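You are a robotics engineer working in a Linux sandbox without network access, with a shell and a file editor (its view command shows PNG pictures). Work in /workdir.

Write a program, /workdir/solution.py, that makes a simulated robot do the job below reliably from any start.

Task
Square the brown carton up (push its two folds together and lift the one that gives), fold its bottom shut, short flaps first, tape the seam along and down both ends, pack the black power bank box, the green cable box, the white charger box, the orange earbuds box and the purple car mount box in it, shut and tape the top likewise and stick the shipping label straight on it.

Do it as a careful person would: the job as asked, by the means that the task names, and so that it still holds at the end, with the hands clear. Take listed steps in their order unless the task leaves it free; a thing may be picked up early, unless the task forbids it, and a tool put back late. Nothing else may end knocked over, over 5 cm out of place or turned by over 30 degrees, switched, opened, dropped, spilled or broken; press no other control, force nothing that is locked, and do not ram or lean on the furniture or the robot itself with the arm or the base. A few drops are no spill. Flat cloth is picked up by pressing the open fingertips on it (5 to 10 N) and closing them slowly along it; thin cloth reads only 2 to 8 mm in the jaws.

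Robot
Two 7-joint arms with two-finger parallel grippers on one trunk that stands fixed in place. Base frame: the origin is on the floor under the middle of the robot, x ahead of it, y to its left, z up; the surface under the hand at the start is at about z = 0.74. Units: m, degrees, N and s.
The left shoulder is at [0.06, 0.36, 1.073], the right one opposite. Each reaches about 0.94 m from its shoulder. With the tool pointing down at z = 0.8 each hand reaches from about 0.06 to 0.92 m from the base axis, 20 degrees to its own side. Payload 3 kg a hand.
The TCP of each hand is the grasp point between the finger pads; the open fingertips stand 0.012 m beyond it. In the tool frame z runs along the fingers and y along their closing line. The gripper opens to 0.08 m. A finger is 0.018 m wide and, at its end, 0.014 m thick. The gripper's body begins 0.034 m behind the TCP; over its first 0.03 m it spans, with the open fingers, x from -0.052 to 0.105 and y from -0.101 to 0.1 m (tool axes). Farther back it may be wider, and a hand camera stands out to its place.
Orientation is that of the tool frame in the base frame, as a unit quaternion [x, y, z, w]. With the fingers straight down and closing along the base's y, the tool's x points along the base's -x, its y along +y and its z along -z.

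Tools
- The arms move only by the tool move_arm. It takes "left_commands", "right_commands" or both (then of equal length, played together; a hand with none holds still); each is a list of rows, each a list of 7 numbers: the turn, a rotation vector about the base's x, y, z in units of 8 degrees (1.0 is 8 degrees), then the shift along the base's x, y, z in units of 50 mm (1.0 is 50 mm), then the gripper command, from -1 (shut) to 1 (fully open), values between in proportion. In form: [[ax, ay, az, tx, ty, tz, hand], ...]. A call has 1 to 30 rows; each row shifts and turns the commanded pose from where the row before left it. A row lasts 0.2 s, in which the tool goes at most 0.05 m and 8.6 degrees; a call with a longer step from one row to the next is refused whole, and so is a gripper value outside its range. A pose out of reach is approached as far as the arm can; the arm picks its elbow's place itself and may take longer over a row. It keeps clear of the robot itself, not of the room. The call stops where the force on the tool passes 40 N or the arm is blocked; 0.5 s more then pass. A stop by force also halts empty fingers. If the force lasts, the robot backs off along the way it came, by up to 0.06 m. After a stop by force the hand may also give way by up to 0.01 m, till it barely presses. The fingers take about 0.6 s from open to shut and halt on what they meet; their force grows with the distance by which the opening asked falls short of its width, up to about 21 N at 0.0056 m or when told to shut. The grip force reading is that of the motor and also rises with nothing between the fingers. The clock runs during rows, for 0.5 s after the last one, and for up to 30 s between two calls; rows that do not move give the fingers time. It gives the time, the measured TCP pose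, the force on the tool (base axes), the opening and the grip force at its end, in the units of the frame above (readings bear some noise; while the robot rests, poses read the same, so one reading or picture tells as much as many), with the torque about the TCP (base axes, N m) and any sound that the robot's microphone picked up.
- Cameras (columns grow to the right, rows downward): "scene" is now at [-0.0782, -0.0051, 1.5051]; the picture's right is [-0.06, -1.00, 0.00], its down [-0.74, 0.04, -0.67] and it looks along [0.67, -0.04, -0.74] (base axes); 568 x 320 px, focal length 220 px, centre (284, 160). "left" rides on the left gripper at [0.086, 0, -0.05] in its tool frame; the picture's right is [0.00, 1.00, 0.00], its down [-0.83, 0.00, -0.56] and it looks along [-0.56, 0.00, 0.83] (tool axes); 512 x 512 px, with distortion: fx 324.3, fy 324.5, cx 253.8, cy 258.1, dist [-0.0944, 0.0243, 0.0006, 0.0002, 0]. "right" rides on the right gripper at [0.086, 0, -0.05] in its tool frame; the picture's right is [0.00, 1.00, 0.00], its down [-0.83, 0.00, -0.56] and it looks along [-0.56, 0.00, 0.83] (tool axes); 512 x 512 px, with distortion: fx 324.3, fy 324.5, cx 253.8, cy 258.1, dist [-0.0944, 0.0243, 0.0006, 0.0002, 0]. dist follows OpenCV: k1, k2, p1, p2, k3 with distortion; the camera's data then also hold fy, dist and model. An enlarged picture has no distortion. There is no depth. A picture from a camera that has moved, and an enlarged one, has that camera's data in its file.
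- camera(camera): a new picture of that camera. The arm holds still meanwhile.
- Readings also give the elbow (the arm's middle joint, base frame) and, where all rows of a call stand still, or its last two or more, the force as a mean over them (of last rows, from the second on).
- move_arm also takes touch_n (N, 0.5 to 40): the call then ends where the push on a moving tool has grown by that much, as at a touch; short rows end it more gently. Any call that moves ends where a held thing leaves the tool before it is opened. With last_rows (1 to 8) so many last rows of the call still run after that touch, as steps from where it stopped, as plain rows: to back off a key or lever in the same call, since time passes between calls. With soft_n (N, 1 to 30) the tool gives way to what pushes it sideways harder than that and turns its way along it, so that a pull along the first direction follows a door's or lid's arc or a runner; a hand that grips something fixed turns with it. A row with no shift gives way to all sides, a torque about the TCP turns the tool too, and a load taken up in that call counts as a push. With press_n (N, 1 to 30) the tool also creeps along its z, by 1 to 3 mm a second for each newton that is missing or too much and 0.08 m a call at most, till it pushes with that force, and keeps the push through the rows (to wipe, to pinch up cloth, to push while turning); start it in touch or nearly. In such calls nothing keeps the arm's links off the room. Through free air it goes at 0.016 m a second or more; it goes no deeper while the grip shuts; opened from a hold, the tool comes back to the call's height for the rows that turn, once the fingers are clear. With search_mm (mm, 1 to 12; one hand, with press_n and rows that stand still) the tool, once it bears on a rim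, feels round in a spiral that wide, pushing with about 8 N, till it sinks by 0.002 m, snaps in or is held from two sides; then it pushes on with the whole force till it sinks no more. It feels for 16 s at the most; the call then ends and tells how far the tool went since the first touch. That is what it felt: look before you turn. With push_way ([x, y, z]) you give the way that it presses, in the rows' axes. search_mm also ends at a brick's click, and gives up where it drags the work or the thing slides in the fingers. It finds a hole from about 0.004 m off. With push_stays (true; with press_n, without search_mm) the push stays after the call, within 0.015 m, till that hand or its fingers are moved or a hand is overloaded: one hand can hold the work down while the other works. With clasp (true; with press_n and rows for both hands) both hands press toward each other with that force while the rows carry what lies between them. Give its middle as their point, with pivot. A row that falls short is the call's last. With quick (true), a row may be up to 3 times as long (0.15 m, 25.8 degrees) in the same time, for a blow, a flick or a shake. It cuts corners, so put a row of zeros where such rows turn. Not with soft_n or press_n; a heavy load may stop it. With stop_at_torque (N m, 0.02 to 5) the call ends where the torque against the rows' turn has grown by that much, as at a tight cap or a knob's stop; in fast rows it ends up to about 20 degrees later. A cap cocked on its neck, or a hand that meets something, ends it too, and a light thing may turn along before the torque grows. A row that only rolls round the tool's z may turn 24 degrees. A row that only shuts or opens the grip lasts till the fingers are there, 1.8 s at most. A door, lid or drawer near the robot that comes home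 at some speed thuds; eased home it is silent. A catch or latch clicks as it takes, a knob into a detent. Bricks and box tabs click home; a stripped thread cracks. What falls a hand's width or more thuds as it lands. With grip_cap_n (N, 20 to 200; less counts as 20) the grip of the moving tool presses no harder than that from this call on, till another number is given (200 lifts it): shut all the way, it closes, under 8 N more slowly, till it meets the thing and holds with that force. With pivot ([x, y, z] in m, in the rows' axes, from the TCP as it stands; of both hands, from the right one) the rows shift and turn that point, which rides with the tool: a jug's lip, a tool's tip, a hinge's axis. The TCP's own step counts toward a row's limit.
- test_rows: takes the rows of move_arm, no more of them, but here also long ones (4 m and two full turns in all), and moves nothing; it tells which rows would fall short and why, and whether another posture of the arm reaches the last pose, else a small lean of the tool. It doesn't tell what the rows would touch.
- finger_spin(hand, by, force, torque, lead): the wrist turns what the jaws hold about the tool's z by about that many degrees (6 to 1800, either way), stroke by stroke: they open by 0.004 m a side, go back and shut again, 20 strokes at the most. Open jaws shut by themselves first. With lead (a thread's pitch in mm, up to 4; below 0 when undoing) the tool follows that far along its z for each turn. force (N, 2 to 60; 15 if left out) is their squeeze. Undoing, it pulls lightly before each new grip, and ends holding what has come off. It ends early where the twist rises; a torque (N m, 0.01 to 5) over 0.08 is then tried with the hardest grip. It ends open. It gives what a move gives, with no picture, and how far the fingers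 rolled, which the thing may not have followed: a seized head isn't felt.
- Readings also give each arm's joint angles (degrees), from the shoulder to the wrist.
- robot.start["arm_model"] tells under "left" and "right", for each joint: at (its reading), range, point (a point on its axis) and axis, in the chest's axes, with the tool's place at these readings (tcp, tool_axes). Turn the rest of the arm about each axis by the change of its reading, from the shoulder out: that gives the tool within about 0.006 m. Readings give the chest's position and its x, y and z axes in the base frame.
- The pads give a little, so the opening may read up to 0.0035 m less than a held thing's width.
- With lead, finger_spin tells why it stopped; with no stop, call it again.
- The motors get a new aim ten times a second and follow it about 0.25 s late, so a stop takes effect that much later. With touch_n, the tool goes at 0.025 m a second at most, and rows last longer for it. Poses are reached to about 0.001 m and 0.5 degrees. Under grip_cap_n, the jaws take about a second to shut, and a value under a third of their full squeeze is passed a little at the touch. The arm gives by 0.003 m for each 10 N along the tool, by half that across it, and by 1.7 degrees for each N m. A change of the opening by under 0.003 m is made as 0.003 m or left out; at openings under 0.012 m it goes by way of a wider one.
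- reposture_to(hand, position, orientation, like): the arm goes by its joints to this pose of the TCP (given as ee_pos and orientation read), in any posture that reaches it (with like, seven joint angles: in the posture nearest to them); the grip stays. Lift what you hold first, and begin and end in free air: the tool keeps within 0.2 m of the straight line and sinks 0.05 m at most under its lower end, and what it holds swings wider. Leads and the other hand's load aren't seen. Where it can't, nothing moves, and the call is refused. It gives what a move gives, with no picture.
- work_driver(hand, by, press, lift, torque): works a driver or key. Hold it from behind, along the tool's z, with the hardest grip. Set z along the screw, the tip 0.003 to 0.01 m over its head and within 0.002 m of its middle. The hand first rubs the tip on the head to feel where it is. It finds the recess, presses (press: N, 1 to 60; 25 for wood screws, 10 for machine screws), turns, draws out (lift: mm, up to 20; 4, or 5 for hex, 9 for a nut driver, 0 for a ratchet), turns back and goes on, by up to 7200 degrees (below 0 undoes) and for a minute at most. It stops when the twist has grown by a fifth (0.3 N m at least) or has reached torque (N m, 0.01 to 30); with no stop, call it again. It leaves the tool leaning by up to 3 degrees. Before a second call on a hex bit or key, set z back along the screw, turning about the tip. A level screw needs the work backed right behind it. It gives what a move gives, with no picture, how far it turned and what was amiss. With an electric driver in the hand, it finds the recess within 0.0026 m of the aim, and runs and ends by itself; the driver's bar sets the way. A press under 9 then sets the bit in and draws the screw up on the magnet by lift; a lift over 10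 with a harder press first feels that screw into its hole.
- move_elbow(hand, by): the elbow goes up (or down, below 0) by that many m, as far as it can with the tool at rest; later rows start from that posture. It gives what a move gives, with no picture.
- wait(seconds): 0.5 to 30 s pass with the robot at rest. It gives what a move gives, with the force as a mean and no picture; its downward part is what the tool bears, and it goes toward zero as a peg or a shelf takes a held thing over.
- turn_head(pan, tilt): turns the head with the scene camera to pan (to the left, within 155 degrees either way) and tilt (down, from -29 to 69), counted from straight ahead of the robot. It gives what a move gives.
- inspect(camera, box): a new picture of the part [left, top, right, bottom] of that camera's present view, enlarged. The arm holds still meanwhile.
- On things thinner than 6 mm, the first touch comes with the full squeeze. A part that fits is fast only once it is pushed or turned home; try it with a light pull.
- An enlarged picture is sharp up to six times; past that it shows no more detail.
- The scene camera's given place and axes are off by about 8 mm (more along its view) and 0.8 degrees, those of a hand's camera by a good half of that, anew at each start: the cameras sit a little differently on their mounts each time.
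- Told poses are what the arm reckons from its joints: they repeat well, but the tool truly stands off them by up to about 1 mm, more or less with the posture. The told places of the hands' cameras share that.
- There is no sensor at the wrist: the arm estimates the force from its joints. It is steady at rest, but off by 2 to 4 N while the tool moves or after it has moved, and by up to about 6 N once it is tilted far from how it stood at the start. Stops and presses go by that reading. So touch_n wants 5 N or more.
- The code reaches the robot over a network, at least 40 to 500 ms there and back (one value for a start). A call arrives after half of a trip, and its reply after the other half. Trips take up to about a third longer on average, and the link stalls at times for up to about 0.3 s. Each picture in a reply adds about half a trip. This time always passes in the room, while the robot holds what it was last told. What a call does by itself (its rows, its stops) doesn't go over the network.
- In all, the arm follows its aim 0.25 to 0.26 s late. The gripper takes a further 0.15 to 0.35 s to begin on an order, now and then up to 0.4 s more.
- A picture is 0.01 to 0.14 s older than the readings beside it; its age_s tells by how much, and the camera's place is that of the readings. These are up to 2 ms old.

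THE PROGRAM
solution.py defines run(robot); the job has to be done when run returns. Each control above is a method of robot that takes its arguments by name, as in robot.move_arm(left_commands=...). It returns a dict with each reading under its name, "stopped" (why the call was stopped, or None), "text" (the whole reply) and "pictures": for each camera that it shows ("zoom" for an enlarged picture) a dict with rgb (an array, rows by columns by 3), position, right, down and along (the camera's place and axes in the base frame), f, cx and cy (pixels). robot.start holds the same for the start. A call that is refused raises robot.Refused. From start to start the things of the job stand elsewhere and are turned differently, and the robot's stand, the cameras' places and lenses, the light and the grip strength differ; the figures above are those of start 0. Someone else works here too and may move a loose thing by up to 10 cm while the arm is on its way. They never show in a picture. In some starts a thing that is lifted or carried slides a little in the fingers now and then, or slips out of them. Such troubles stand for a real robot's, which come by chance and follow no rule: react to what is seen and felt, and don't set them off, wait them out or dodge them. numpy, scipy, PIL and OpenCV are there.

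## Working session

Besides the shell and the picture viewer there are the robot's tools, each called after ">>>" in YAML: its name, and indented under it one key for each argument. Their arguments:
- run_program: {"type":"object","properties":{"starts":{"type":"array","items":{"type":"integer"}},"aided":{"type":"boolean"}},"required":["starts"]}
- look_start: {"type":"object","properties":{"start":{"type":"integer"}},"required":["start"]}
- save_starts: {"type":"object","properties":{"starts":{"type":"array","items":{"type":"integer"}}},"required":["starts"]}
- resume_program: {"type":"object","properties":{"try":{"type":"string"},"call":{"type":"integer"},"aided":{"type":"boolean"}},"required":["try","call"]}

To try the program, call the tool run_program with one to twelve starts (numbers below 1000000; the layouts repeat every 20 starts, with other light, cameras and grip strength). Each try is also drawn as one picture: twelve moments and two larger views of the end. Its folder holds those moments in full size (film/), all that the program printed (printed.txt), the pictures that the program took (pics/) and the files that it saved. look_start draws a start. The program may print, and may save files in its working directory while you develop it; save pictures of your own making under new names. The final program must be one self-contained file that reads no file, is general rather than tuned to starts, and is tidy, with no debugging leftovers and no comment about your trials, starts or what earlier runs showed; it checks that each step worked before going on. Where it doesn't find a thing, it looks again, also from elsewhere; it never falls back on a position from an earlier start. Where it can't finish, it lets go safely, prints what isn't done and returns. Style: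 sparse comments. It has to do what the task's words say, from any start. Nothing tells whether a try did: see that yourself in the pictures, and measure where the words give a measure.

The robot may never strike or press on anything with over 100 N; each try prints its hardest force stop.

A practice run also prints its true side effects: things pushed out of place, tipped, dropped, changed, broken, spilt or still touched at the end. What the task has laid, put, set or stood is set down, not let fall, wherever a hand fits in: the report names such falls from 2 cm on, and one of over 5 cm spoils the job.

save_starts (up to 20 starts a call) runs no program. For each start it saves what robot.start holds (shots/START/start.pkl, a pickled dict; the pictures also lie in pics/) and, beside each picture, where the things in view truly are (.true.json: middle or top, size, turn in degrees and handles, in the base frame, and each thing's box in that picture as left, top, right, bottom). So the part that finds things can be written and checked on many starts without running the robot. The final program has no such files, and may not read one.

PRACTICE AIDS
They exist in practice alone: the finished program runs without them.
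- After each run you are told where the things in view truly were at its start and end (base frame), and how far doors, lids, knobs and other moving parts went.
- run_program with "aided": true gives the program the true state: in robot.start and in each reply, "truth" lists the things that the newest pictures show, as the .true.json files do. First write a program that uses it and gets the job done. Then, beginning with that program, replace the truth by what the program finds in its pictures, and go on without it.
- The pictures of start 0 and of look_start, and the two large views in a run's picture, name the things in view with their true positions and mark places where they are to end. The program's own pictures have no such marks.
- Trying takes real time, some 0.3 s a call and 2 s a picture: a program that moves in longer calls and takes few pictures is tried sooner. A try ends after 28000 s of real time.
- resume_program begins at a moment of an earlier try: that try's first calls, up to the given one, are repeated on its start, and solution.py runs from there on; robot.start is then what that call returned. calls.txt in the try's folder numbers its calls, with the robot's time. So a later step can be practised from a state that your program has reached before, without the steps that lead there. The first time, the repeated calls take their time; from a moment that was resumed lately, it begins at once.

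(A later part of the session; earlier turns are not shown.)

```bash
cd /workdir; cat dev/p4_dev.py; cat dev/build.py; cat tmp/mock.py
```

```text
# ---- practice only: logging
import pickle, sys, time, traceback


def traced(name):
    def method(self, *a, **k):
        self.log('=====', name, getattr(a[0], 'name', '') if a else '', f'#{self.calls}', time.strftime('%H:%M:%S'))
        if name in ('square_up', 'shut_bottom', 'seal', 'flip', 'pack', 'shut_top', 'stick_label'):
            self.save(f'{self.calls}')
        self.stage = name
        try:
            return getattr(super(Logged, self), name)(*a, **k)
        except Exception as e:
            if not hasattr(e, 'told'):
                e.told = True
                self.log('   !!', name, repr(e)[:200], '' if isinstance(e, Stuck) else traceback.format_exc()[-900:])
            raise
    return method


class Logged(Job):
    def __init__(self, robot):
        self.calls, self.truth, self.stage, self.pics = 0, {}, '', []
        self.file = open('log.txt', 'a')
        self.note(robot.start)
        super().__init__(robot)

    def log(self, *a):
        print(*a, file=self.file, flush=True)

    def note(self, r):
        for t in r.get('truth') or []:
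            self.truth[t['name']] = dict(t, call=self.calls)

    def save(self, name):
        d = {k: v for k, v in self.__dict__.items() if k not in ('robot', 'arms', 'file', 'mat', 'blank', 'gun', 'label', 'boxes', 'head', 'pics', 'now')}
        pickle.dump((d, [t.place for t in (self.mat, self.blank, self.gun, self.label, *self.boxes)]), open(f'ck_{name}.pkl', 'wb'))

    def call(self, name, **kw):
        try:
            r = super().call(name, **kw)
        except Stuck as e:
            self.log('   !!', e)
            raise
        self.calls += 1
        self.note(r)
        if name in ('camera', 'inspect'):
            self.pics.append(dict(list(r['pictures'].values())[0], cam=kw['camera']))
        if name == 'reposture_to':
            self.log(f'#{self.calls} repose', kw['hand'], np.round(kw['like']).astype(int).tolist(), np.round(self.joints(kw['hand'])).astype(int).tolist(), r['stopped'])
        extra = {k: str(v)[:150] for k, v in r.items() if not k.startswith(('left_', 'right_', 'chest', 'head', 'left joints', 'right joints', 'stopped in', 'stops so'))
                 and k not in ('time', 'text', 'pictures', 'truth', 'heard', 'camera', 'zoom') and v}
        if extra:
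            self.log('   extra', extra)
        if r.get('heard') and not set(r['heard'].replace(',', ' ').split()) <= {'rip', 'snap'}:
            self.log(f"   !! #{self.calls} heard {r['heard']}")
        return r

    def move(self, left=None, right=None, **kw):
        ways = {h: w[-1] if isinstance(w, list) else w for h, w in zip(HANDS, (left, right)) if w is not None}
        for h in kw.get('grip') or {}:
            ways.setdefault(h, self.cmd[h])
        idle, failed = dict(self.idle), True
        try:
            super().move(left, right, **kw)
            failed = False
        finally:
            f = sys._getframe(1)
            while f.f_code.co_name in ('pairs', 'one', 'go', 'grip', 'track', 'move'):
                f = f.f_back
            o = f"#{self.calls} t{self.now['time']:.0f} {f.f_code.co_name}:{f.f_lineno}"
            for h, goal in ways.items():
                T = self.tcp(h)
                e = np.round((T - goal)[:3, 3] * 1000).astype(int)
                F = np.array(self.now[h + '_contact_force']) - idle[h]
                o += f" | {h[0]} {np.round(T[:3, 3], 3).tolist()} e{e.tolist()} {apart(T, goal)[1]:.0f}d F{np.round(F, 1).tolist()} g{self.gap(h) * 1000:.1f}"
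                if 'grip_cap_n' in kw:
                    o += f" N{self.now[h + '_grasp_force']}"
                if kw.get('free') or failed:
                    o += ' q' + str(np.round(self.joints(h)).astype(int).tolist())
            self.log(o.replace(', ', ','), self.heard.strip())

    def track(self, *marks, **kw):
        heard = super().track(*marks, **kw)
        self.log(f"      mark {np.round(self.mark, 4).tolist()} M{self.now['right_moment'][1]} tw{self.twist():.1f} {heard}")
        return heard

    def look(self, *hands, **kw):
        first, self.pics = self.calls, []
        views = super().look(*hands, **kw)
        f = sys._getframe(1)
        pickle.dump(dict(tag=f.f_code.co_name, stage=self.stage, pics=self.pics, truth={n: t for n, t in self.truth.items() if t['call'] > first},
                         tcp={h: self.tcp(h) for h in HANDS}, joints={h: self.joints(h) for h in HANDS}, gap={h: self.gap(h) for h in HANDS},
                         fix=self.fix, guess=getattr(self, 'K', None), flaps=list(getattr(self, 'flaps', [])), held=getattr(self, 'held', None),
                         droop=getattr(self, 'droop', None), places={t.name: t.place for t in (self.mat, self.blank, self.gun, self.label, *self.boxes)}),
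                    open(f'rec_{first:03d}_{f.f_code.co_name}.pkl', 'wb'))
        return views

    def true(self, name, since=8):
        t = self.truth.get({'flat carton': 'brown carton', 'tape gun': 'red tape gun', 'label': 'shipping label', 'mat': 'picking mat'}.get(name, name))
        return t if t and t['call'] > self.calls - since else None

    def tell(self, thing, since=8):
        t, T = self.true(thing.name, since), thing.place
        if T is None:
            return f'{thing.name} none'
        o = f'{thing.name.split()[0]} {np.round(T[:2, 3], 3).tolist()} {yaw_of(T):.0f} s{getattr(thing, "score", 0):.2f}'
        if t:
            o += f" err {np.round((T[:2, 3] - t['centre'][:2]) * 1000).astype(int).tolist()} {(yaw_of(T) - t['yaw'] + 45) % 90 - 45:.1f} t{t['tilt']}"
        return o.replace(', ', ',')

    def take_stock(self, views):
        try:
            super().take_stock(views)
        finally:
            for t in (self.mat, self.blank, self.gun, self.label, *self.boxes):
                self.log('   stock', self.tell(t, 99))
            self.log('   stock', getattr(self, 'edge', None), getattr(self, 'bound', None))

    def see(self, thing, *hands, **kw):
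        old = thing.place
        try:
            return super().see(thing, *hands, **kw)
        finally:
            self.log('   saw', self.tell(thing), '' if close(old, thing.place, 0.015, 8) else '!! moved %.3f %.0f' % apart(old, thing.place))

    def is_still_there(self, thing, h):
        ok = super().is_still_there(thing, h)
        self.log('   still', self.tell(thing), '' if ok else '!! no')
        return ok

    def see_tube(self, T):
        found = super().see_tube(T)
        self.log('   tube', np.round((found - T)[:2, 3], 4), round(yaw_of(found) - yaw_of(T), 1))
        return found

    def see_carton(self, *a, **k):
        old, first = self.K, self.calls
        views = super().see_carton(*a, **k)
        o = f'   carton {np.round(self.K[:2, 3], 3).tolist()} {yaw_of(self.K):.1f} flaps {np.round(self.flaps).astype(int).tolist()} looks {len(views)}'
        seen = {n: t for n, t in self.truth.items() if t['call'] > first}
        if 'brown carton inside' in seen:
            t = seen['brown carton inside']
            D = inv(flat(*t['top'][:2], 0, (t['yaw'] + 90) % 180 - 90)) @ self.K
            o += f' err {np.round(D[:2, 3] * 1000).astype(int).tolist()} {yaw_of(D):.1f}'
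        flaps = [None] * 4
        for n, f in seen.items():
            if n.endswith('flap') and ('bottom' in n) == (self.K[2, 3] > 0.88):
                c = at(inv(self.K), f.get('centre', f.get('top')))
                flaps[(0 if c[1] > 0 else 1) if 'back' in n or 'front' in n else (2 if c[0] < 0 else 3)] = round(f['now'])
        self.log((o + (f' true {flaps}' if seen else '')).replace(', ', ','), '' if close(old, self.K, 0.02, 6) else '!! moved %.3f %.0f' % apart(old, self.K))
        return views

    def see_held_gun(self):
        super().see_held_gun()
        o, t = f'   held {np.round(self.held * 1000, 1).tolist()} {self.droop:.1f}', self.true('tape gun', 3)
        if t:
            T, c, h = self.tcp('right'), np.array(t['centre']), np.array(t['handles'][0])
            v = T[:3, 1]
            u = unit(c - h - 0.0164 * v)
            for _ in range(3):
                v = unit(v - u * (u @ v))
                u = unit(c - h - 0.0164 * v)
            v = unit(v - u * (u @ v))
            g = inv(pose(c, np.column_stack([u, v, np.cross(u, v)]))) @ T
            o += f' true {np.round(g[:3, 3] * 1000, 1).tolist()} {np.degrees(np.arcsin(g[0, 2])):.1f}'
        self.log(o)

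    def sees_inside(self, box, views):
        ok, t = super().sees_inside(box, views), self.true(box.name)
        self.log('   inside', box.colour, '' if ok else '!! no',
                 (np.round(at(inv(self.K), t['centre']) + 0.095 * Z, 3).tolist(), round(t['yaw'] - yaw_of(self.K)), t['tilt']) if t else '')
        return ok

    def see_tape(self):
        shut, spots = super().see_tape()
        self.log('   tape', shut, ''.join('.x'[int(k)] for k in spots), '' if all(spots) else '!!')
        return shut, spots

    def see_held_label(self, S):
        off, t = super().see_held_label(S), self.true('label')
        self.log('   label off', np.round(off[:2, 3], 3), round(yaw_of(off), 1), (np.round(at(inv(S), t['centre']), 3), round(t['yaw'] + 90 - yaw_of(S), 1)) if t else '')
        return off


for _name in ('survey square_up open_blank shut_bottom fold_shorts fold_longs seal take_gun tape_far_end make_room tape_near_end stow_gun '
              'flip splay pack shut_top unsplay take_label stick_label let_go step_back').split():
    setattr(Logged, _name, traced(_name))
_take = Thing.take


def _scored(self, place, score):
    self.score = score
    return _take(self, place, score)


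Thing.take, Job = _scored, Logged
import sys
parts=[open(f'/workdir/dev/{p}.py').read() for p in ('p1_core','p2_vision','p3_job')]
strip=lambda s:s.split('\n',2)[2]
p2,p3=strip(parts[1]),strip(parts[2])
c2,r2=p2.split('\n\n\n',1); c3,r3=p3.split('\n\n\n',1)
head,r1=parts[0].split('\n\n\n',1)
s=head+'\n\n'+c2+'\n'+c3+'\n\n\n'+r1+'\n\n'+r2+'\n\n'+r3
if 'dev' in sys.argv: s+=open('/workdir/dev/p4_dev.py').read()
open('/workdir/solution.py','w').write(s); compile(s,'s','exec'); print(len(s.split('\n')),'lines')
import sys,pickle,random,os; sys.path.insert(0,'/workdir'); os.chdir('/tmp')
import solution as S
from solution import *
s0=pickle.load(open('/workdir/shots/0/start.pkl','rb'))
P=float(sys.argv[1])
class R:
    class Refused(Exception): pass
    def __init__(s):
        s.start=s0; s.now={k:v for k,v in s0.items() if k not in('pictures','text')}; s.n=0; s.rows=0
        s.arms={h:Arm(s0['arm_model'][h],pose(s0['chest position'],np.array(s0['chest axes']).T)) for h in HANDS}
    def put(s,h,T,seed=None):
        s.now[h+'_ee_pos']=T[:3,3].tolist(); s.now[h+'_orientation']=Rotation.from_matrix(T[:3,:3]).as_quat().tolist()
        q,m=s.arms[h].solve(T,s.now[h+'_joint angles'] if seed is None else seed); s.now[h+'_joint angles']=q.tolist()
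        if m>.004 and not P: print('unreach',h,T[:3,3].round(3),round(m,3),[f.name for f in __import__('traceback').extract_stack()][-7:-3])
    def move_arm(s,**k):
        s.n+=1; s.now=dict(s.now,stopped=None,heard='rip' if random.random()>P*10 else None)
        assert len({len(k[h+'_commands']) for h in HANDS if h+'_commands' in k})==1
        for h in HANDS:
            T=pose(s.now[h+'_ee_pos'],Rotation.from_quat(s.now[h+'_orientation']).as_matrix())
            for i,r in enumerate(k.get(h+'_commands',[])):
                assert norm(r[3:6])<=1.0001 and norm(r[:3])<=1.075 and abs(r[6])<=1,r
                T=pose(T[:3,3]+np.array(r[3:6])*.05,Rotation.from_rotvec(np.array(r[:3])*8,degrees=True).as_matrix()@T[:3,:3]); s.now[h+'_finger_gap']=(r[6]+1)*.04
                if i%5==4: s.put(h,T)
            if h+'_commands' in k: s.put(h,T)
        if random.random()<P: s.now['stopped']='mock'
        return s.now
    def reposture_to(s,hand,position,orientation,like):
        s.now=dict(s.now); s.put(hand,pose(position,Rotation.from_quat(orientation).as_matrix()),like); return s.now
class M(S.Job):
    def look(s,*a,**k): return []
    def take_stock(s,v):
        s.edge=e=float(os.environ.get('E',.38)); d=float(os.environ.get('D',.05)); s.bound=.19+d; s.lane=np.clip(0,s.bound-.27,s.bound-.21)
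        s.mat.place=flat(e+.205,.305+d,.748,0); s.blank.place=flat(e+.16,.04+d,.74,5); s.gun.place=flat(e+.2,-.33+d,.769,8); s.label.place=flat(e+.2,-.5+d,.815,0)
        for b,(x,y) in zip(s.boxes,((.11,.25),(.2,.36),(.23,.25),(.31,.36),(.33,.25))): b.place=flat(e+x,y+d,.748+b.size[2],random.choice((0,180)))
    def see(s,t,*a,**k):
        if random.random()<P*3: raise Stuck('unseen')
        return t.place
    def find(s,t,h): return s.see(t)
    def is_still_there(s,*a): return random.random()>P*10
    def see_tube(s,T): return T
    def see_carton(s,*e,**k): s.flaps=list(np.r_[e,s.flaps[len(e):]]); return []
    def see_held_gun(s): s.droop=5 if random.random()<.3 else -9
    def sees_inside(s,*a): return random.random()>P*10
    def see_tape(s):
        s.go(s.K @ pose([0.095, 0.12, 0.08], aim(-Z, X + 0.7 * Y)), over=s.K[2, 3] + 0.16); s.park('left')
        return [random.random()>P*30]*9,[random.random()>P*10]*4
    def see_held_label(s,S): return pose()
    def see_stuck_label(s,S): pass
    def holds(s,h,w): return s.opening[h]==0 and random.random()>P*5
    def bear(s,h,T,*a): s.one(h,T)
    def squeeze(s,a): return 9
S.Job=M
for seed in range(int(sys.argv[2])):
    random.seed(seed); r=R(); S.run(r); print(seed,r.n)
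```

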